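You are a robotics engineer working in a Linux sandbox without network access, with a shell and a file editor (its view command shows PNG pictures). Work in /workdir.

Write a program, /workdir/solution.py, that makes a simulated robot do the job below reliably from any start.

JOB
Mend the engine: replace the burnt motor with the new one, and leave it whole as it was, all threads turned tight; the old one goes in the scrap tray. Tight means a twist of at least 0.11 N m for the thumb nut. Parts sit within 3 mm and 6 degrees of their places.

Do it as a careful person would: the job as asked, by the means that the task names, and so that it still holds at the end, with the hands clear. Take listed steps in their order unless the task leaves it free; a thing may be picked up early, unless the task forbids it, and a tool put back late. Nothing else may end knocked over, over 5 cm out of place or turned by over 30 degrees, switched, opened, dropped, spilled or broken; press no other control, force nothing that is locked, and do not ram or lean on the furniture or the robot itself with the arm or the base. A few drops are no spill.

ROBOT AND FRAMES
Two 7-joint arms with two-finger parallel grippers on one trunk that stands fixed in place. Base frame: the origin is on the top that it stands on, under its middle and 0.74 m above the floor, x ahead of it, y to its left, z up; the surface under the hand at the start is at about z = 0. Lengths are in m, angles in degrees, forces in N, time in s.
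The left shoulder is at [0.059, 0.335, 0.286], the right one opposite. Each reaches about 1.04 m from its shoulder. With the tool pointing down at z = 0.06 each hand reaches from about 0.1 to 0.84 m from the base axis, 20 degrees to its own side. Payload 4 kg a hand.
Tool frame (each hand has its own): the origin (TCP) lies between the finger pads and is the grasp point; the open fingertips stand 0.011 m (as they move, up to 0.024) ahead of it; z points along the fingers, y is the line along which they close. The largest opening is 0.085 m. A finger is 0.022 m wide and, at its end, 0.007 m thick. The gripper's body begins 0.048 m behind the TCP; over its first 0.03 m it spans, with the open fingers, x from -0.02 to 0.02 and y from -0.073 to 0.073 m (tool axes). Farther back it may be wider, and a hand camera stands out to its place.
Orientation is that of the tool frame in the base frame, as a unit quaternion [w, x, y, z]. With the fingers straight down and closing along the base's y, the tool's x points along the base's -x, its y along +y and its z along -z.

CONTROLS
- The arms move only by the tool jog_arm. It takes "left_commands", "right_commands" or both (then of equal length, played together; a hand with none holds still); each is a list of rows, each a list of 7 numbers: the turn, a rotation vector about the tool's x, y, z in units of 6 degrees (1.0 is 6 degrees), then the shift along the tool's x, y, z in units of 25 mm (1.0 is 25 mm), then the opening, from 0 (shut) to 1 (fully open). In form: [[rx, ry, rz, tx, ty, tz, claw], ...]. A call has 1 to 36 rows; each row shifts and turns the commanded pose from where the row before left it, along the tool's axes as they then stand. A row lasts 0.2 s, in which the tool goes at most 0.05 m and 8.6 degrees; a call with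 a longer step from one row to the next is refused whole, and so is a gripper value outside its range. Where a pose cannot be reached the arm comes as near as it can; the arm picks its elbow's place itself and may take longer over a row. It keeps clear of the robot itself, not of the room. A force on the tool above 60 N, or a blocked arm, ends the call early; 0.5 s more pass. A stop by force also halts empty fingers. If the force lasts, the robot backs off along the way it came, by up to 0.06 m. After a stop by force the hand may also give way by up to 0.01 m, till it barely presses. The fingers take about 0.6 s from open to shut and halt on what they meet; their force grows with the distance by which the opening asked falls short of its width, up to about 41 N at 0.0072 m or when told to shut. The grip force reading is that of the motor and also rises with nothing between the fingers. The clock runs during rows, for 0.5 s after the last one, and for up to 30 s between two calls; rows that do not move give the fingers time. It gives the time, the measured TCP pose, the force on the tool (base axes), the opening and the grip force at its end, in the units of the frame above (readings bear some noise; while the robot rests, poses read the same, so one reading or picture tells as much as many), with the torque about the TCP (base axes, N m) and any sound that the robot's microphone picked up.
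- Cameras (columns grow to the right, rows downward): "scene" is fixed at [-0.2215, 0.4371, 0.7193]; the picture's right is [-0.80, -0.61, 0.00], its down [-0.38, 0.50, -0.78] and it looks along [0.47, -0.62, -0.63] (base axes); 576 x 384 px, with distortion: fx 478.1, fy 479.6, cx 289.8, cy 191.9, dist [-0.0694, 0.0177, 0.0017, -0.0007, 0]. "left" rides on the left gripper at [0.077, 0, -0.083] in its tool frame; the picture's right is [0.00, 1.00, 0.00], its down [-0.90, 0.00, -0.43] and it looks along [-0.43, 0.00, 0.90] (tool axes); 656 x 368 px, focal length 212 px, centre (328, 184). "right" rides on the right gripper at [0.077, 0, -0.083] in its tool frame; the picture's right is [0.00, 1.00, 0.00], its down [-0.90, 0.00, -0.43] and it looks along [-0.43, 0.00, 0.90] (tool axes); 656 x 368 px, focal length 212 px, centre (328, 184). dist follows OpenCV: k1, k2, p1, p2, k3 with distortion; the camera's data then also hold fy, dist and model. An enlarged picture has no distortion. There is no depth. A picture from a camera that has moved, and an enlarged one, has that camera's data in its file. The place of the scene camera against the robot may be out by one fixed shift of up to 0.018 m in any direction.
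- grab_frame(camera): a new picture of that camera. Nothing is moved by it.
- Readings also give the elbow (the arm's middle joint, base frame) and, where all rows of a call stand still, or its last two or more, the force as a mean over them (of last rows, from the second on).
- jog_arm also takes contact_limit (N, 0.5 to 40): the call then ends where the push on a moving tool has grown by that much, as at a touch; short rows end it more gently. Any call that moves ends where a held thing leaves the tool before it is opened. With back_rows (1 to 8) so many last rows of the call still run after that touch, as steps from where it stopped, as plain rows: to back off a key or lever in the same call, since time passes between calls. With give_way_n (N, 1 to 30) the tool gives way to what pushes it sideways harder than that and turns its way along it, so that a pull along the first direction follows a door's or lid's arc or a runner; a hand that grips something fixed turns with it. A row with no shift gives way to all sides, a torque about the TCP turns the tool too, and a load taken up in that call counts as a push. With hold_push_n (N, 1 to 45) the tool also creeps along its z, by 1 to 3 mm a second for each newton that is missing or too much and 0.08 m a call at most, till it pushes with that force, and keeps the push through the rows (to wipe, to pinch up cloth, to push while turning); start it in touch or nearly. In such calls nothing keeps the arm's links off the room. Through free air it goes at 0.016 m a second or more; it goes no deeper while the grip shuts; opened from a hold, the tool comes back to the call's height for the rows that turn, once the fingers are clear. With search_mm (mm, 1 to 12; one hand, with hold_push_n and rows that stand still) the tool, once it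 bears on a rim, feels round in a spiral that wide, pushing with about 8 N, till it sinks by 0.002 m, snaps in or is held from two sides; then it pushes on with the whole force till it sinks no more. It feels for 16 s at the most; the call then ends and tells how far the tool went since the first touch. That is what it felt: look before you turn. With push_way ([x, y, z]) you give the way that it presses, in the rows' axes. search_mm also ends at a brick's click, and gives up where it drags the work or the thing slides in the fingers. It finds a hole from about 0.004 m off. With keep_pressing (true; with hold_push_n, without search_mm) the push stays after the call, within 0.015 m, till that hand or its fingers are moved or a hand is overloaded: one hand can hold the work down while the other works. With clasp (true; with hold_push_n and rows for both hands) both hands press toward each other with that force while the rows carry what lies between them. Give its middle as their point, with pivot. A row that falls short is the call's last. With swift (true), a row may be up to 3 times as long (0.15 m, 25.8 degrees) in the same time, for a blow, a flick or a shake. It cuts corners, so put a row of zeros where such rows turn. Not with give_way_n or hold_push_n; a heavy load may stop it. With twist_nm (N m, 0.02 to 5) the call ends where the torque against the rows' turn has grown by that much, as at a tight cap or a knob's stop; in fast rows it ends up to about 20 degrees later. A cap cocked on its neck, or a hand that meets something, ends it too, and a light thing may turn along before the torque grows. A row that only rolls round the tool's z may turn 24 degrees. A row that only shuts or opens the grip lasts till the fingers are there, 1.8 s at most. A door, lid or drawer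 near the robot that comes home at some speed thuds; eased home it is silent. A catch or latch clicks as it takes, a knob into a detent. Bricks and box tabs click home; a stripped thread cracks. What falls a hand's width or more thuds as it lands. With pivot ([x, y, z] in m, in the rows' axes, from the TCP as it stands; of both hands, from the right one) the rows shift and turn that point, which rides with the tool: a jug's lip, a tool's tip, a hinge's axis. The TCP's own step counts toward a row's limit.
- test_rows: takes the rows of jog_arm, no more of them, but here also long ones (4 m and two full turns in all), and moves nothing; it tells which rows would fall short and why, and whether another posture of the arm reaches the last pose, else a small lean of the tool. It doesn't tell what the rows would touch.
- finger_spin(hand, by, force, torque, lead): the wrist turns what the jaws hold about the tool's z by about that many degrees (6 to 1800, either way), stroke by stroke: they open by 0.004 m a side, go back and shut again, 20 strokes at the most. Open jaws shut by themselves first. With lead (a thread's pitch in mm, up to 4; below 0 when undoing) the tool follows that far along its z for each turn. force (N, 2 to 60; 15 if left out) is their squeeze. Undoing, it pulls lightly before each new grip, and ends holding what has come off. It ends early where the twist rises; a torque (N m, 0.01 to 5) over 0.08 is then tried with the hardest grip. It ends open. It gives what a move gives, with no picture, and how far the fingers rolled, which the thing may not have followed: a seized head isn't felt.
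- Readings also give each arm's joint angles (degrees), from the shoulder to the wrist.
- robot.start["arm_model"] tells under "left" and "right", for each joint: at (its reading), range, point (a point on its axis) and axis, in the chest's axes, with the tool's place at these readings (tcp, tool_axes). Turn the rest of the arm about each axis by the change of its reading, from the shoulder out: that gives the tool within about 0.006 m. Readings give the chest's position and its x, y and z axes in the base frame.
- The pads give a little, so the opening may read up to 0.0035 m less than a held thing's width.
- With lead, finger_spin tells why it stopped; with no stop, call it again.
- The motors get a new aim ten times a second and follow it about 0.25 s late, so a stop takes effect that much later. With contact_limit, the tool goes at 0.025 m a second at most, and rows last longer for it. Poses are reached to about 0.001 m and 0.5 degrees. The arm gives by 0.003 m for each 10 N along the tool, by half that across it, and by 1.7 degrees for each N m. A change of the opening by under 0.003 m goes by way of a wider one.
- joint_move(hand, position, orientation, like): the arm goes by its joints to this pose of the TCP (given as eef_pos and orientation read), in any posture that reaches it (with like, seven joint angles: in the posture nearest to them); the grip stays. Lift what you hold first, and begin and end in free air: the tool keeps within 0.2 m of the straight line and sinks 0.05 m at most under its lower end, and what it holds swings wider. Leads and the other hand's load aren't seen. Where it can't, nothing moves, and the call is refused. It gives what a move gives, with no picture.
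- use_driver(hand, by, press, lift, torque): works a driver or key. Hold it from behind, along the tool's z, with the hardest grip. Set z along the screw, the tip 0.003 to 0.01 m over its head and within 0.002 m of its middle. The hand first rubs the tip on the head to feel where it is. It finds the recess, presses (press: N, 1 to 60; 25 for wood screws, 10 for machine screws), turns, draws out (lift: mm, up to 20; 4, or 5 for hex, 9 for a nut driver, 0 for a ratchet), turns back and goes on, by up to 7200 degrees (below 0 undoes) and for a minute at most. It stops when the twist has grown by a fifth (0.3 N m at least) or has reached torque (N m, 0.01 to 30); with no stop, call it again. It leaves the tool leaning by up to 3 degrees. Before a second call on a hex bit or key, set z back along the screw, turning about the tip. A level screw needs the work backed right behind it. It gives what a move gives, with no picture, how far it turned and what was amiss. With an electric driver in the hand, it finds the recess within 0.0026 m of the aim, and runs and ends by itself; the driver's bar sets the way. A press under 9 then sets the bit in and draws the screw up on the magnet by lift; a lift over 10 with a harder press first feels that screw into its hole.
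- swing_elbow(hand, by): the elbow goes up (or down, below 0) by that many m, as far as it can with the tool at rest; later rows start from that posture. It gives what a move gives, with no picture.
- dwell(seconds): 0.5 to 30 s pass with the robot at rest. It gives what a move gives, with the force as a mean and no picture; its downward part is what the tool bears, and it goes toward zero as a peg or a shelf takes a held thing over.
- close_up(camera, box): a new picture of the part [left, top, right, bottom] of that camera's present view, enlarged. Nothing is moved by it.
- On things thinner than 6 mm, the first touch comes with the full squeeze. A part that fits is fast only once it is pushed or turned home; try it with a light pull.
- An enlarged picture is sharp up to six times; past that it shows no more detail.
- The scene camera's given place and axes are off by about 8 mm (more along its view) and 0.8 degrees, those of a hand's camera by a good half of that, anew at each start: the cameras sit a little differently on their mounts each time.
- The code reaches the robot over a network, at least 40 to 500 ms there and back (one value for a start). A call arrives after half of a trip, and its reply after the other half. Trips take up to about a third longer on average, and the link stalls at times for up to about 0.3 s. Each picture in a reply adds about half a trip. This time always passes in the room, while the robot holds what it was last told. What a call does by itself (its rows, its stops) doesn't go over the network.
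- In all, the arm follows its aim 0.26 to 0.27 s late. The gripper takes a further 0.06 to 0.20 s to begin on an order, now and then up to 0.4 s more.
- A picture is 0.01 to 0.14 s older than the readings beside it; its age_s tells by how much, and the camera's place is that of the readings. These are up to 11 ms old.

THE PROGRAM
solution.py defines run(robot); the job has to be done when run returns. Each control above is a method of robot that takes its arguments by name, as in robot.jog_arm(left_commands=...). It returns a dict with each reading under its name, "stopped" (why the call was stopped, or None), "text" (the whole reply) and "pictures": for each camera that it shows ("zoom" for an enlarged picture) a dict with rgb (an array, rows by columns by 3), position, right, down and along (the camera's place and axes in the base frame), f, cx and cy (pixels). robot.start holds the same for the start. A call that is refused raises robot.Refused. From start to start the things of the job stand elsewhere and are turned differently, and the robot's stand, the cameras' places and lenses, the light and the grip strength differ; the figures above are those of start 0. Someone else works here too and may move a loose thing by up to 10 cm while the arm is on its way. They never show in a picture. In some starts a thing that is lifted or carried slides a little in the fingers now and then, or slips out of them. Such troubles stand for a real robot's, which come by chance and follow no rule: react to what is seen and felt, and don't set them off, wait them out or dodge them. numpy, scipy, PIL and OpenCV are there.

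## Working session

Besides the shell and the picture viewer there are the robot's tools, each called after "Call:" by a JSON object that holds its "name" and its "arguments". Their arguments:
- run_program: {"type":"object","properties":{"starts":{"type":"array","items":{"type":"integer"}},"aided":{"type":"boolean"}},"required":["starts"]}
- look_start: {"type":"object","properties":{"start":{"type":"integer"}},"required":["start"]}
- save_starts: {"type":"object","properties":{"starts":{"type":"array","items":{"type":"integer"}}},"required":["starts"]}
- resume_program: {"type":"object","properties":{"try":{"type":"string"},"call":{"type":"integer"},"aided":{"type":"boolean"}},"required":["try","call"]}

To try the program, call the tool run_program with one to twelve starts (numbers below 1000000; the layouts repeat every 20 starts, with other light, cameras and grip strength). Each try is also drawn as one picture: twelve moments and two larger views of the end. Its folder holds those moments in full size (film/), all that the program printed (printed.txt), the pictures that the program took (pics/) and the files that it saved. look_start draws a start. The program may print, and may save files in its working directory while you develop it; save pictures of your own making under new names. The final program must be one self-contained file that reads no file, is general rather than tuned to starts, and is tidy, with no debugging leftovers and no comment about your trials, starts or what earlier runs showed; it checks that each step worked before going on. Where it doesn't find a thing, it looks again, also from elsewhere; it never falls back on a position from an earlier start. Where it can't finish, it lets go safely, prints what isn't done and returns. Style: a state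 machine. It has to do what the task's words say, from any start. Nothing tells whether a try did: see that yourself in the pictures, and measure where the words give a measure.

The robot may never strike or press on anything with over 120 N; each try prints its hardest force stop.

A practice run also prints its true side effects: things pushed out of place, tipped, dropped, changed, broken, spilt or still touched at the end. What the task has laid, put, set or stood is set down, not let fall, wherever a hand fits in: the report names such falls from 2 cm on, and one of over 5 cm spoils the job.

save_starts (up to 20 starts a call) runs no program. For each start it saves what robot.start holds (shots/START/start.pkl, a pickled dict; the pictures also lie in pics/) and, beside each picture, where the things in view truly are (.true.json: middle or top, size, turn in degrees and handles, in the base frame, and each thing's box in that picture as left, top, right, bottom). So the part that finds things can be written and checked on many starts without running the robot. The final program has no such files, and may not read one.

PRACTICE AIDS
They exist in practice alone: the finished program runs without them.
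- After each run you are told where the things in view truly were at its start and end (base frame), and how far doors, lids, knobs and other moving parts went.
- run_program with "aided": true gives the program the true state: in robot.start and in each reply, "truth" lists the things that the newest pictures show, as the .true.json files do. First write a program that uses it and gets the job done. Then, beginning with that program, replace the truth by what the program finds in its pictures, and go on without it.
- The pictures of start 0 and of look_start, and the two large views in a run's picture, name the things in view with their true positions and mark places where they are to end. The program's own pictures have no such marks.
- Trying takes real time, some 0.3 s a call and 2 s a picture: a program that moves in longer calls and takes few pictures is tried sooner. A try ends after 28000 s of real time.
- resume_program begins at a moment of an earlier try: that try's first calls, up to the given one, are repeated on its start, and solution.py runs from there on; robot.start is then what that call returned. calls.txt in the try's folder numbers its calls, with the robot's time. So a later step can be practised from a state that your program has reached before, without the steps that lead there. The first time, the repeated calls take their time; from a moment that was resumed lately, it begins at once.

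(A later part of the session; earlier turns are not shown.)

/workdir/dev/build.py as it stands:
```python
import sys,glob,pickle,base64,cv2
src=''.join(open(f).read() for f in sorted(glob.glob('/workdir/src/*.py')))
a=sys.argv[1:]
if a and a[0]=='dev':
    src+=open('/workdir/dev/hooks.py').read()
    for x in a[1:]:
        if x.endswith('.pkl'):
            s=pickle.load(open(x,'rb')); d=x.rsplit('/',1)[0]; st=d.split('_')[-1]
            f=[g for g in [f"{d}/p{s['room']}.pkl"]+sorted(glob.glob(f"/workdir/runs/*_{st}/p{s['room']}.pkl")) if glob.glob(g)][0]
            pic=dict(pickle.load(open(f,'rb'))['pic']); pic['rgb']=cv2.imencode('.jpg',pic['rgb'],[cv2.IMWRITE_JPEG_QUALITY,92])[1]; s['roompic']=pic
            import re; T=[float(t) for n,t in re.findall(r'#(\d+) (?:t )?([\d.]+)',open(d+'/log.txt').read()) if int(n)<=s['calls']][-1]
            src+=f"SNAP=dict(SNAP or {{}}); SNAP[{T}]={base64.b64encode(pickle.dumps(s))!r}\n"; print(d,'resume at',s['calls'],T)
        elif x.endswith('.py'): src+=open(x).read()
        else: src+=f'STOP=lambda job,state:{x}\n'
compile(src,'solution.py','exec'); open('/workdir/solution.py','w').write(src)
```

```bash
cd /workdir && awk '{ if (match($0,/#[0-9]+/)) n=substr($0,RSTART+1,RLENGTH-1)+0; if (n>=750 && n<=896) print }' runs/032_start321/log.txt | grep -v "  FIT\|HELD" | sed "s/ f\[[^]]*\] tz[^ ]* / /; s/  */ /g" | cut -c1-170 | awk '/test_rows/{if(++k>2)next} !/test_rows/{k=0} 1' | head -70
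```

```text
 #752 1236.3 l 3r w85 at [130.8 16.7 191.6] [-89.7 -0.1 0.1] o85.2 q[66, 11, -13, 118, 3, 51, 9] 
PICK front nut #753 t 1236.3
 #756 1245.1 l 18r w38 at [426. 463.5 83.6] [-60.8 -43.7 -24.6] o37.9 q[-32, 51, 33, 113, -66, 82, 170] 
 #757 1246.0 l 1r w38 at [426.2 462.1 79.7] [-60.7 -43.4 -24.8] o37.9 q[-32, 51, 33, 113, -66, 81, 171] 
 #759 1250.4 l 17r w38 {'contact_limit': 6} at [458.8 403.5 23.7] [-60.5 -43.6 -24.4] o37.9 q[-26, 57, 28, 116, -78, 74, 175] 
 #760 1251.3 l 1r w38 at [457.4 407.2 26. ] [-60.5 -43.6 -24.5] o37.9 q[-26, 57, 28, 116, -77, 75, 175] 
 #761 1252.2 l 1r w38 at [457.6 404.1 24.7] [-60.1 -43.4 -24.9] o37.9 q[-26, 57, 28, 117, -78, 74, 175] 
 #762 1253.0 l 1r w38 at [458. 406.2 25.7] [-60.5 -43.6 -24.5] o37.9 q[-26, 57, 28, 116, -77, 75, 175] 
 #763 1253.9 l 1r w38 at [458.1 406.1 24.6] [-60.5 -43.6 -24.4] o37.9 q[-26, 57, 28, 116, -77, 75, 175] 
 #764 1255.2 l 1r w0 at [458. 406. 24.5] [-60.5 -43.6 -24.4] o21.8 q[-26, 57, 28, 116, -77, 75, 175] 
 #765 1256.5 l 3r w0 {'contact_limit': 7} at [457.4 405.7 39. ] [-60.5 -43.6 -24.5] o21.8 q[-26, 55, 28, 116, -76, 75, 173] 
 #766 1257.9 SWING [0.4578, 0.4057, 0.039] [-34.3, 52.7, 15.5, 116.2, -71.6, 65.2, 170.2] [0.3313, 0.5233, 0.5421] None
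!! PICK, front nut: it has slipped out of the fingers
 HOLD 0.022 False [ -6.4 -11.1 -8.1] [-120. 112.6 -65. ]
RECOVER front nut #766 t 1257.9
 #767 1258.7 l 1r w0 at [457.7 405.5 38.6] [-60.5 -43.6 -24.4] o0.2 q[-34, 53, 16, 116, -72, 65, 170] stopped in row 1 (left hand): the held thing left the tool; 
 #768 1262.8 l 17r w0 {'contact_limit': 7} at [425.8 462.4 93.7] [-60.5 -43.6 -24.5] o0.2 q[-40, 46, 20, 112, -60, 73, 164] 
FIND front nut #768 t 1262.8
 #771 1266.0 l 11r w85 at [413.6 393.6 239.6] [-89.8 -0.1 -0.1] o84.8 q[13, 12, 28, 108, -6, 62, 107] 
 #775 1270.1 l 4r w85 at [417.2 386.2 116.7] [-89.7 -0.1 0.1] o84.8 q[10, 24, 25, 119, -16, 40, 115] 
 #779 1272.7 l 3r w85 at [516.6 384.8 120.1] [-90.2 -0. -0.2] o84.8 q[9, 34, 24, 100, -17, 50, 113] 
MEASURE front nut #780 t 1272.7
 #783 1281.6 l 16r w85 at [232.4 18.7 194.2] [-89.8 0.2 0.1] o84.8 q[63, 14, 3, 112, -1, 53, 30] 
 #787 1283.6 l 3r w85 at [128.4 17.8 193.1] [-89.8 0.1 0.1] o84.8 q[75, 10, -3, 118, 1, 51, 12] 
PICK front nut #788 t 1283.6
 #791 1294.1 l 22r w38 at [399. 426.7 79.1] [-29.9 -25.4 -43.2] o38.4 q[72, -87, 99, 144, 104, 33, -12] 
 #793 1298.8 l 18r w38 {'contact_limit': 6} at [456.1 394.7 24.8] [-30.3 -25.1 -43.4] o38.4 q[85, -102, 102, 141, 125, 45, -24] 
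 #794 1299.7 l 1r w38 at [456.3 392.9 25.6] [-30.3 -25.1 -43.4] o38.4 q[85, -102, 101, 142, 125, 46, -25] 
 #795 1301.3 l 1r w38 at [456.3 393.1 24.6] [-30.1 -25.2 -43.2] o38.4 q[85, -102, 101, 141, 125, 45, -25] 
 #796 1302.4 l 1r w0 at [456.3 393.4 25.3] [-30. -24.8 -42.8] o21.5 q[86, -102, 101, 141, 125, 46, -25] 
 #797 1303.7 l 3r w0 {'contact_limit': 7} at [457.2 394.3 39.6] [-30.1 -24.9 -42.8] o21.5 q[86, -99, 99, 142, 122, 45, -26] 
 #798 1306.7 SWING [0.4573, 0.3941, 0.0395] [94.4, -72.8, 124.8, 141.5, 173.7, 21.0, -82.5] [0.1056, 0.7273, 0.4157] None
 HOLD 0.022 False [-10.9 -6.3 -8.9] [-150. 65. -112.6]
LAY_ASIDE front nut #798 t 1306.7
 #799 1307.7 SWING [0.4573, 0.394, 0.0395] [94.4, -72.9, 124.8, 141.5, 173.7, 21.0, -82.4] [0.1056, 0.7273, 0.4157] None
 #801 1314.7 SWING [0.4573, 0.3941, 0.0395] [94.4, -72.9, 124.8, 141.5, 173.7, 21.0, -82.4] [0.1056, 0.7273, 0.4157] None
 #803 1321.2 l 18r w0 at [465.3 371.5 60.6] [ 30.3 -17.8 30. ] o21.5 q[136, -71, 119, 80, 35, 89, -50] 
 #805 1323.6 l 6r w0 {'contact_limit': 5} at [467.8 370.8 31.3] [ 30. -17.5 30.3] o21.5 q[137, -73, 120, 79, 37, 87, -50] 
 #806 1325.2 l 9r w0 {'contact_limit': 4} at [466.4 371.5 26.2] [ 30. -17.5 30.3] o21.5 q[137, -74, 120, 80, 38, 86, -50] stopped in row 5 (left hand): the force on the t
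 #807 1326.5 l 1r w37 at [466.4 371.5 26.1] [ 30. -17.5 30.3] o37.7 q[137, -74, 120, 80, 38, 86, -50] 
 #808 1330.6 l 17r w37 {'contact_limit': 7} at [508.9 395.8 95.8] [ 30. -17.5 30.3] o37.7 q[140, -71, 118, 66, 35, 99, -45] 
PICK front nut #809 t 1330.6
 #810 1337.5 l 29r w37 {'contact_limit': 7} at [508.5 395.2 241.7] [ 30. -17.5 30.3] o37.7 q[141, -61, 113, 56, 29, 115, -46] 
 #811 1340.1 SWING [0.5086, 0.3952, 0.2417] [157.1, -49.0, 164.5, 55.0, -0.1, 110.2, -20.8] [0.3601, 0.437, 0.564] None
 #813 1342.3 l 7r w37 at [339.8 402.2 280.6] [14.5 0.2 -0.4] o37.7 q[122, 2, 143, 114, -2, 68, 7] 
 #814 1349.5 JOINT_MOVE [0.3401, 0.402, 0.2808] [-1.3, -1.1, 12.9, 112.8, 0.5, 67.8, -0.4] None
 #817 1355.9 l 25r w38 at [419.7 342.7 107.8] [-149.8 9.9 -17.1] o37.7 q[13, 19, 6, 136, 46, 14, 98] 
 #819 1360.6 l 18r w38 {'contact_limit': 6} at [446.2 361. 27.4] [-149.8 9.9 -17. ] o37.7 q[28, 39, 32, 136, 52, -11, 93] 
 #820 1361.5 l 1r w38 at [446.3 359.4 26.5] [-150.2 10. -17.5] o37.7 q[29, 39, 34, 136, 51, -12, 93] 
 #821 1362.7 l 1r w0 at [446.3 359.6 26.6] [-150.2 10. -17.5] o21.1 q[29, 39, 34, 136, 51, -12, 94] 
 #822 1364.0 l 3r w0 {'contact_limit': 7} at [446.4 359.5 41. ] [-150.2 10. -17.5] o21.1 q[27, 36, 31, 136, 54, -8, 92] 
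 HOLD 0.022 False [-13.7 -7.9 17.2] [ 30. 35. -60.6]
LAY_ASIDE front nut #822 t 1364.0
 #825 1369.3 l 20r w0 at [461.6 389.9 58.5] [-59.9 -45.2 -26.6] o21.1 q[-48, 50, -5, 118, 114, -53, -16] 
 #827 1371.6 l 6r w0 {'contact_limit': 5} at [461.9 388.4 29.2] [-59.7 -44.7 -26.3] o21.1 q[-48, 55, -6, 117, 112, -50, -12] 
 #828 1373.4 l 10r w0 {'contact_limit': 4} at [462.2 388.8 23.8] [-59.6 -44.9 -25.9] o21.1 q[-48, 56, -5, 117, 112, -50, -12] stopped in row 5 (left hand): the force on t
 #829 1374.7 l 1r w37 at [462.2 388.8 23.7] [-59.6 -44.9 -25.9] o37.6 q[-48, 56, -5, 117, 112, -50, -12] 
 #830 1378.7 l 17r w37 {'contact_limit': 7} at [428.4 446.4 77. ] [-59.7 -44.8 -25.9] o37.6 q[-53, 48, 0, 114, 124, -61, -19] 
PICK front nut #831 t 1378.7
 #833 1385.8 l 22r w37 at [235.3 561.4 278.2] [53.1 0.2 -0.1] o37.6 q[20, 37, 115, 114, 147, -85, -129] 
 REFUSED joint_move it found no way there; nothing moved
 #835 1388.5 SWING [0.2356, 0.5616, 0.2786] [54.2, 4.8, 115.0, 113.8, 175.2, -68.3, -170.3] [0.0965, 0.3058, 0.7038] None
 test_rows row 3, 4, 5, 6, 7 (row 3: joint 6, 7 at its end (1 is at the shoulder); short by 0.019 m and 5.0 degrees; another posture of the arm reaches the last pose)
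 test_rows row 4, 5, 6, 7, 8, 9 (row 4: joint 6, 7 at its end (1 is at the shoulder); short by 0.013 m and 2.0 degrees; another posture of the arm reaches the last pose)
 #862 1396.6 l 10r w38 at [467.3 379.5 112.1] [58.7 0.1 0.3] o37.6 q[40, 55, 82, 111, 122, -72, -175] 
 #864 1401.3 l 18r w38 {'contact_limit': 6} at [466. 381.9 25.8] [59.1 -0.1 0.1] o37.6 q[36, 63, 74, 115, 110, -65, -169] 
 #865 1402.2 l 1r w38 at [467. 378.7 26.1] [59.1 0.3 -0.3] o37.6 q[37, 63, 74, 115, 110, -65, -169] 
 #866 1403.5 l 1r w0 at [467. 378.6 26.1] [59.1 0.3 -0.3] o21.0 q[37, 63, 74, 115, 110, -65, -169] 
 #867 1404.7 l 3r w0 {'contact_limit': 7} at [466.4 379.5 41.7] [59.2 0.3 -0.2] o21.0 q[37, 61, 75, 115, 112, -66, -170] 
 #868 1406.1 SWING [0.4665, 0.3791, 0.041] [33.8, 53.8, 65.2, 114.9, 118.1, -55.9, -175.0] [0.3486, 0.1447, 0.5306] None
```

```bash
cd /workdir && ls dev src && wc -l src/*.py && cp -r src dev/src_v32 && python3 dev/build.py && wc -l solution.py
```

```text
dev:
a4.py
bodycmp.py
brief.py
build.py
cols.pkl
colshow.py
colstat.py
drops.py
drops2.py
e1.py
e2.py
e3.py
e4.py
e5.py
e6.py
e7.py
e8.py
e9.py
ed.py
fake.py
held.py
heldtest.py
heldtest2.py
heldtest3.py
hooks.py
leaf.py
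leafw.py
lg.sh
lib0.py
lib1.py
m1.png
m2.png
montage.py
mounts.pkl
nutcov.py
o1.txt
o2.txt
one.py
ortho.py
refit.py
seat2.py
seatstat.py
snap.py
src_v15
src_v18
src_v19
src_v22
src_v28
src_v31
t.py
t1.py
t2.py
t3.py
t4.py
tidy.txt
v.py
x.py
x1.py
x2.py

src:
a_geometry.py
b_shapes.py
c_parts.py
d_vision.py
e_hand.py
f_bench.py
g_sight.py
h_job.py
   99 src/a_geometry.py
  167 src/b_shapes.py
   90 src/c_parts.py
  286 src/d_vision.py
  177 src/e_hand.py
  394 src/f_bench.py
  264 src/g_sight.py
  467 src/h_job.py
 1944 total
1944 solution.py
```

```bash
cd /workdir && cat src/h_job.py
```

```text
# ----------------------------------------------------------- state machine

TIGHT = 0.18           # N m, with a margin over what the job asks for
STROKE = 340           # how far the wrist turns a nut before it takes a new grip
MOST_VISITS = 20       # to one state, for one part


class State(Enum):
    SURVEY = auto()
    PLAN = auto()
    FIND = auto()
    MEASURE = auto()
    UNSCREW = auto()
    PICK = auto()
    MAKE_ROOM = auto()
    LAY_ASIDE = auto()
    SCRAP = auto()
    FIT = auto()
    SCREW_DOWN = auto()
    TIGHTEN = auto()
    CHECK = auto()
    RECOVER = auto()
    GIVE_UP = auto()
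    DONE = auto()


class Job(Worker):
    """Each state has a method of its name, which gives the next state."""

    def __init__(self, robot):
        super().__init__(robot)
        self.idle_hand = Hand(robot, 'right')
        self.part = None
        self.surveyed = False
        self.berth = None      # the engine's pose before the work
        self.engine_measured = True
        self.put_off = set()   # parts that lie astray, but cannot be got at yet
        self.visits = Counter()

    def run(self):
        state = State.SURVEY
        while state is not State.DONE:
            state = self.step(state)

    def step(self, state):
        self.visits[state, self.part] += 1
        if self.visits[state, self.part] > MOST_VISITS and state not in (State.PLAN, State.GIVE_UP):
            state = State.GIVE_UP
        try:
            return getattr(self, state.name.lower())()
        except Trouble as trouble:
            print(f'{state.name}{", " + self.part.name if self.part else ""}: {trouble}')
            return State.RECOVER

    def survey(self):
        """Clears the right hand away, finds the things and learns how the camera sits and sees."""
        bench, hand = self.bench, self.hand
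        for arm, goal in ((self.idle_hand, pointing((0.38, -0.5, 0.38), 90)), (hand, self.overview_pose())):
            arm.reach(raised(arm.pose, max(0.38 - arm.pose[2, 3], 0)), goal)
        self.mount, self.gain, table = np.eye(4), 1.0, disc((0.3, 0, 0), 0.3, 0.1)
        self.gain = np.clip(WHITE / (np.percentile(self.look(table).rgb, 99, (0, 1)) + 1), 1, 6)
        overview = self.look(table)
        engine = self.sight_engine(overview)
        views = []
        for place, yaw in (((0, 0.05, 0.18), -90), ((-0.05, 0.05, 0.28), 0), ((0, -0.04, 0.18), 90),
                           ((-0.05, -0.02, 0.17), 0), ((-0.02, 0, 0.27), -90)):
            hand.reach(engine @ pointing(place, yaw))
            picture = self.look(carry(engine, NUT_TOPS), 0.035)
            views.append((picture, sight_nuts(picture, engine)))
        self.mount, bench.chassis.pose = calibrate([view for view in views if view[1] is not None], engine)
        for part in (bench.burnt, *bench.stack[1:]):
            part.pose = bench.home(part)
        overview.pose = overview.given @ self.mount
        self.sight_leaflet(overview, bench.chassis.pose)
        self.berth = bench.board.pose = bench.chassis.pose
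        if not self.confirm(bench.board, [overview], radius=0.06):
            raise Trouble('the service board is not to be seen')
        bench.wall.pose = bench.board.pose
        bench.motor.last = bench.board.pose @ shift(-0.18)
        bench.tray.pose = bench.board.pose @ shift(0.149, 0, 0.009)
        if not self.confirm(bench.tray, [overview]):
            bench.tray.lose()
        self.travel(bench.board.pose @ pointing((-0.46, 0.27, 0.26), 0))
        bench.spare_room = self.look(disc(carry(bench.board.pose, (-0.45, 0.3, 0)), 0.21, 0.03))
        self.surveyed = True
        return State.PLAN

    def overview_pose(self):
        """A high pose to look over the bench from; another one at each visit."""
        x, y = ((0.25, 0.03), (0.23, -0.08), (0.27, 0.12))[(self.visits[State.SURVEY, None] - 1) % 3]
        return pointing((x, y, 0.36), 180)

    @staticmethod
    def sight_engine(picture):
        places = disc((0.2, 0, 0.106), 0.25, 0.005)
        blue = picture.sample(picture.likeness('blue'), picture.project(places)) > 0.5
        guesses = lattice(places[blue] * (1, 1, 0), range(0, 360, 4))
        found = best_of(ENGINE, [guesses], [picture], (5, 5, 5, 1, 1, 4), 0.003, 4)
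        if not found or found[0][0] < SURE:
            raise Trouble('the engine is not to be seen')
        return shift(*found[0][1][:2, 3], 0, heading(found[0][1]))

    def sight_leaflet(self, picture, engine):
        guesses = lattice(disc((0.45, 0, 0), 0.17, 0.008), range(-126, -53, 2))
        corners = (inverse(engine) @ guesses @ np.array([[-0.21, -0.096, 0, 1], [0.21, -0.096, 0, 1]]).T)[:, 1]
        found = best_of(LEAFLET, [guesses[corners.mean(1) > 0.1]], [picture], (10, 10, 1, 0.3, 0.3, 3), 0.006, 12)
        if not found or found[0][0] < LIKELY:
            raise Trouble('the leaflet is not to be seen')
        self.bench.leaflet.pose = found[0][1]
        self.confirm(self.bench.leaflet, [picture])

    def unfinished(self):
        """The parts that have yet to go to their final places, in their order."""
        return [part for part in (self.bench.burnt, *self.bench.stack) if not self.bench.in_place(part)]

    def plan(self):
        bench = self.bench
        if not self.surveyed:
            return State.SURVEY
        lost = [thing for thing in bench.things if thing.pose is None]
        if lost:
            self.part = bench.held or lost[-1]
            return State.LAY_ASIDE if bench.held else State.FIND
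        due = next(iter(self.unfinished()), None)
        covers = [part for part in bench.stack if due and bench.on_engine(part) and part.level > due.level
                  and (due is not bench.burnt or bench.on_engine(due))]
        stray = next((part for part in bench.stack if bench.astray(part) and part not in self.put_off), None)
        self.part = bench.held or stray or max(covers[::-1], key=lambda part: part.level, default=due)
        if bench.held:
            if bench.held is bench.burnt:
                return State.SCRAP
            return State.FIT if bench.held is due and bench.hold.ready and not covers else State.LAY_ASIDE
        if self.part is None:
            return State.CHECK
        if self.part in bench.nuts and self.part.turns > 0:
            return State.UNSCREW if covers else State.SCREW_DOWN
        if self.part is due and due is not bench.burnt and not self.engine_measured:
            return State.MEASURE
        return State.PICK

    def find(self):
        self.search(self.part)
        return State.PLAN

    def measure(self):
        """Measures the chassis, and the part that has just been put on it."""
        bench, part = self.bench, self.part
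        span = carry(bench.chassis.pose, list(product((-0.062, 0.062), (-0.025, 0.025), (0.043, 0.122))))
        pictures = self.two_views(span, 0.005)
        if not self.confirm(bench.chassis, pictures, (2, 2, 0.2, 0.1, 0.1, 2), 0.009):
            raise Trouble('the chassis is not where it was')
        self.engine_measured = True
        if bench.on_engine(part) and not self.confirm(part, pictures, (3, 3, 3, 2, 1.2, 4), 0.009):
            part.lose()
        return State.PLAN

    def come_over(self, part, tool, opening):
        """Brings the hand in front of a part and looks whether it is still there."""
        self.travel(self.bench.hover(tool), opening)
        if not self.confirm(part, [self.look_at(part)]):
            part.lose()
            raise Trouble('it is not where it was')

    def pick(self):
        self.straighten_arm()
        return self.take(SPREAD, 0.0012) or self.take(NARROW, 0.0005) or State.MAKE_ROOM

    def take(self, spread, margin):
        """Picks the part up with the fingers spread so far; gives None if there is no room for that."""
        bench, hand, part = self.bench, self.hand, self.part
        before = part.pose
        hold = self.first_in_reach(bench.free_holds(part, before, spread=spread, margin=margin),
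                                   lambda hold: before @ hold.tool)
        if hold is None:
            return None
        self.come_over(part, before @ hold.tool, hold.width + spread)
        if apart(before, part.pose)[0] > 0.005:
            return State.PLAN
        tool = part.pose @ hold.tool
        self.engine_measured &= margin > 0 and not bench.on_engine(part)
        if not hand.go(tool, step=0.005, contact_limit=6):
            hand.settle(tool, 0.001)
        elif margin > 0 or apart(hand.pose, tool)[0] > 0.004:
            self.shunned.append(tool)
            part.lose()
            raise Trouble('the fingers met something on the way in')
        hand.grip(0)
        if abs(hand.opening + 0.001 - hold.width) > 0.0035:
            hand.grip(hold.width + spread)
            self.shunned.append(tool)
            part.lose()
            raise Trouble('the fingers did not close on it')
        x, _, z = (inverse(tool) @ hand.pose)[:3, 3]
        self.put_off.discard(part)
        bench.held, bench.hold, part.fallen = part, hold._replace(tool=hold.tool @ shift(x, 0, z)), False
        self.back_off()
        self.check_grip()
        if part in bench.layers:
            self.check_hold()
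        return State.PLAN

    def make_room(self):
        """Takes away what lies beside a part, leaves the part till it is due, or drags it into the open."""
        bench, hand, part = self.bench, self.hand, self.part
        neighbour = bench.neighbour_in_the_way(part)
        if neighbour:
            self.part = neighbour
            return State.PICK
        if bench.astray(part) and part not in self.put_off:
            self.put_off.add(part)
            return State.PLAN
        drag = None
        if self.visits[State.MAKE_ROOM, part] % 3 and not bench.on_engine(part):
            drag = self.first_in_reach(bench.drags(part), lambda drag: drag[0])
        if drag is None:
            if any(self.take(NARROW, -squeeze) for squeeze in (0.001, 0.002, 0.004)):
                return State.PLAN
            part.fallen = False
            part.lose()
            raise Trouble('there is no way to take hold of it')
        tool, step = drag
        self.come_over(part, tool, 0)
        if hand.go(raised(tool, -0.008), step=0.003, contact_limit=4):
            hand.go(shift(*step) @ hand.pose, step=0.002, hold_push_n=6)
            part.pose = shift(*step) @ part.pose
        self.withdraw()
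        part.lose()
        return State.PLAN

    def check_grip(self):
        if self.slipped():
            raise Trouble('it has slipped out of the fingers')

    def bring(self, pose):
        """Carries the held part to a pose; tells whether it still sits as it did."""
        self.travel(pose @ self.bench.hold.tool)
        self.check_grip()
        return self.check_hold()

    def let_go(self):
        bench, hand = self.bench, self.hand
        bench.held.pose = hand.pose @ inverse(bench.hold.tool)
        hand.grip(hand.opening + SPREAD)
        bench.held = None

    def set_down(self, places):
        """Sets the held part down at the first of the places that the arm can reach."""
        bench, hand, part = self.bench, self.hand, self.part
        pose = self.first_in_reach(places, lambda pose: pose @ bench.hold.tool)
        if pose is None:
            raise Trouble('there is no place to set it down')
        if not self.bring(raised(pose, 0.035)):
            return State.PLAN
        tool = pose @ bench.hold.tool
        touched = hand.go(raised(tool, 0.006), step=0.005, contact_limit=5) or \
            hand.go(raised(tool, -0.012), step=0.002, contact_limit=4)
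        self.check_grip()
        if not touched or hand.pose[2, 3] > tool[2, 3] + 0.008:
            self.shunned.append(tool)
            raise Trouble('it did not come down on what was to bear it')
        self.let_go()
        part.pose = bench.laid(part, part.pose)
        self.withdraw()
        if not self.confirm(part, [self.look_at(part)]):
            part.lose()
        return State.PLAN

    def lay_aside(self):
        return self.set_down(self.bench.free_places())

    def scrap(self):
        bench = self.bench
        places = bench.tray_places()
        if not places:
            return State.LAY_ASIDE
        self.travel(raised(places[0], 0.08) @ bench.hold.tool)
        self.check_grip()
        if not self.confirm(bench.tray, [self.look_at(bench.tray)]):
            bench.tray.lose()
            raise Trouble('the scrap tray is not where it was')
        return self.set_down(bench.tray_places())

    def fit(self):
        """Lowers the held part over the studs, or into the motor's seat."""
        bench, hand, part = self.bench, self.hand, self.part
        seat, play = bench.home(part), 0.001
        if part in bench.nuts:
            wound_up = hand.bearing(seat @ bench.hold.tool) + STROKE / 2
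            seat = raised(seat, Nut.TURNS * PITCH) @ shift(yaw=wound_up - heading(seat @ bench.hold.tool))
            play = 0.0017
        above = raised(seat, STUD_TIP + 0.014 - seat[2, 3])
        if not self.bring(above):
            return State.PLAN
        self.engine_measured = False
        tool = seat @ bench.hold.tool
        start = raised(tool, 0.008) if part is bench.motor else raised(above, -0.009) @ bench.hold.tool
        if not hand.go(start, step=0.005, contact_limit=5):
            hand.settle(start)
        if not self.lower(tool[2, 3], play):
            bench.hold = bench.hold._replace(ready=self.visits[State.FIT, part] % 2 == 1)
            raise Trouble('it does not go down to its seat')
        if part in bench.nuts:
            bench.held, part.pose, part.turns = None, seat, 0.0
            part.turns += hand.roll(STROKE, 15, PITCH, twist_nm=0.08, hold_push_n=3) / 360 + 0.01
            return State.SCREW_DOWN
        self.let_go()
        return State.MEASURE

    def lower(self, height, play):
        """Lowers the load to a height, feeling for the way where it catches."""
        hand = self.hand
        for _ in range(4):
            hand.go(raised(hand.pose, height - 0.004 - hand.pose[2, 3]), step=0.003, contact_limit=5)
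            caught = hand.pose[2, 3]
            if caught > height + play:
                hand.feel_in()
            self.check_grip()
            if hand.pose[2, 3] < height + (2 * play if caught - hand.pose[2, 3] < 0.0005 else play):
                return True
        return False

    def over_nut(self, nut, wind):
        """The tool pose for turning a nut on its stud, with the wrist wound by an angle."""
        lift = max(Nut.TURNS - nut.turns, 0) * PITCH
        place = (*nut.pose[:2, 3], nut.home[2, 3] + lift + 0.002 + fingertip(0.022))
        return pointing(place, self.hand.bearing(pointing(place, 0)) + wind)

    def take_nut(self, nut, wind):
        """Takes a new grip on a nut that is on its stud."""
        hand = self.hand
        if apart(hand.pose, self.over_nut(nut, wind))[0] > 0.008:
            self.come_over(nut, self.over_nut(nut, wind), 0.022 + SPREAD)
            if hand.go(self.over_nut(nut, wind), step=0.005, contact_limit=6):
                raise Trouble('the fingers met something on the way in')
        else:
            hand.grip(0.031)
            hand.roll(hand.yaw - hand.bearing(hand.pose) - wind, 22)
        hand.settle(self.over_nut(nut, wind), 0.001)
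        hand.grip(0.015)
        if not 0.0185 < hand.opening < 0.025:
            hand.grip(0.038)
            nut.lose()
            nut.turns = 0.0
            raise Trouble('the fingers did not close on it')

    def unscrew(self):
        bench, hand, nut = self.bench, self.hand, self.part
        self.engine_measured = nut.tight = False
        for _ in range(12):
            self.take_nut(nut, -STROKE / 2)
            turns = nut.turns - hand.roll(-STROKE, 20, PITCH) / 360
            nut.turns = max(turns, 0.01)
            if turns < -0.2:
                hand.grip(0)
                gripped = hand.pose
                if not hand.go(raised(gripped, 0.008), step=0.0012, contact_limit=3.5):
                    foot = nut.home[2, 3] + Nut.TURNS * PITCH
                    nut.pose, nut.turns = shift(*gripped[:2, 3], foot, heading(gripped)), 0.0
                    bench.held, bench.hold = nut, Hold(inverse(nut.pose) @ gripped, 0.022, False)
                    self.back_off()
                    self.check_grip()
                    return State.PLAN
        raise Trouble('it does not come off')

    def ease_back(self, nut):
        """Aims the next grip a little toward where the nut first stood, as the engine can creep in its cradle."""
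        way = (self.berth @ nut.home - nut.pose)[:2, 3]
        if nut.turns > 1.5 and np.linalg.norm(way) < 0.006:
            nut.pose = shift(*np.clip(way, -0.0007, 0.0007)) @ nut.pose

    def screw_down(self):
        hand, nut = self.hand, self.part
        stops = 0
        while nut.turns < Nut.TURNS + 3:
            self.ease_back(nut)
            self.take_nut(nut, STROKE / 2)
            press = {'hold_push_n': 3} if nut.turns < 1.5 else {}
            angle = hand.roll(STROKE, 15, PITCH, twist_nm=0.08, **press)
            nut.turns += angle / 360
            if angle < STROKE - 10:
                stops += 1
                if nut.turns > Nut.TURNS - 0.4:
                    return State.TIGHTEN
                if stops > 3:
                    print(f'The {nut.name} binds before it is down.')
                    return State.UNSCREW
        print(f'The {nut.name} does not come down.')
        nut.turns = 0.01
        return State.UNSCREW

    def tighten(self):
        nut = self.part
        nut.turns = Nut.TURNS
        self.take_nut(nut, 60)
        if not any(self.hand.tighten(TIGHT) for _ in range(3)):
            raise Trouble('it does not get tight')
        self.hand.grip(0.038)
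        nut.pose, nut.tight = self.bench.home(nut), True
        return State.MEASURE

    def check(self):
        """Looks over the finished engine and the tray, and takes the hand away."""
        bench = self.bench
        for things in ((bench.body, *bench.nuts), (bench.tray, bench.burnt)):
            pictures = self.two_views(np.vstack([carry(thing.pose, thing.shape.points) for thing in things]), 0.005)
            for thing in things:
                if not self.confirm(thing, pictures):
                    thing.lose()
                    raise Trouble(f'the {thing.name} is not where it was')
        if self.unfinished():
            return State.PLAN
        self.travel(raised(self.hand.pose, max(0.3 - self.hand.pose[2, 3], 0)))
        print('The engine is mended, both nuts are tight and the burnt motor is in the scrap tray.')
        return State.DONE

    def recover(self):
        """Finds out whether the part is still held, lets go of it if it is caught, and gets the hand clear."""
        bench, hand = self.bench, self.hand
        hand.grip(hand.width)
        if bench.held and self.slipped():
            bench.held.pose = hand.pose @ inverse(bench.hold.tool)
            bench.held.lose()
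            bench.held.fallen, bench.held, self.engine_measured = True, None, False
        elif not bench.held and hand.width < hand.opening - 0.002:
            hand.grip(hand.opening + SPREAD)
        if not bench.held and self.surveyed:
            self.withdraw()
        try:
            self.back_off()
        except Stuck:
            part = bench.held
            self.let_go()
            part.lose()
            raise
        self.straighten_arm()
        return State.PLAN

    def give_up(self):
        """Sets down what is held, takes the hand away and tells what is left to do."""
        bench, hand = self.bench, self.hand
        for action in (self.lay_aside, self.lay_aside, self.put_straight_down):
            try:
                if bench.held:
                    action()
            except Trouble as trouble:
                print(trouble)
        try:
            hand.grip(hand.opening + SPREAD)
            hand.go(raised(hand.pose, max(0.25 - hand.pose[2, 3], 0)), step=0.005, contact_limit=7)
        except Trouble as trouble:
            print(trouble)
        if not self.surveyed:
            print('Not done: nothing has been changed.')
            return State.DONE
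        for part in self.unfinished():
            print(f'Not done: the {part.name} is not known to be {"scrapped" if part is bench.burnt else "fitted"}.')
        return State.DONE

    def put_straight_down(self):
        self.hand.go(raised(self.hand.pose, -self.hand.pose[2, 3]), step=0.004, contact_limit=5)
        self.let_go()


def run(robot):
    Job(robot).run()
```

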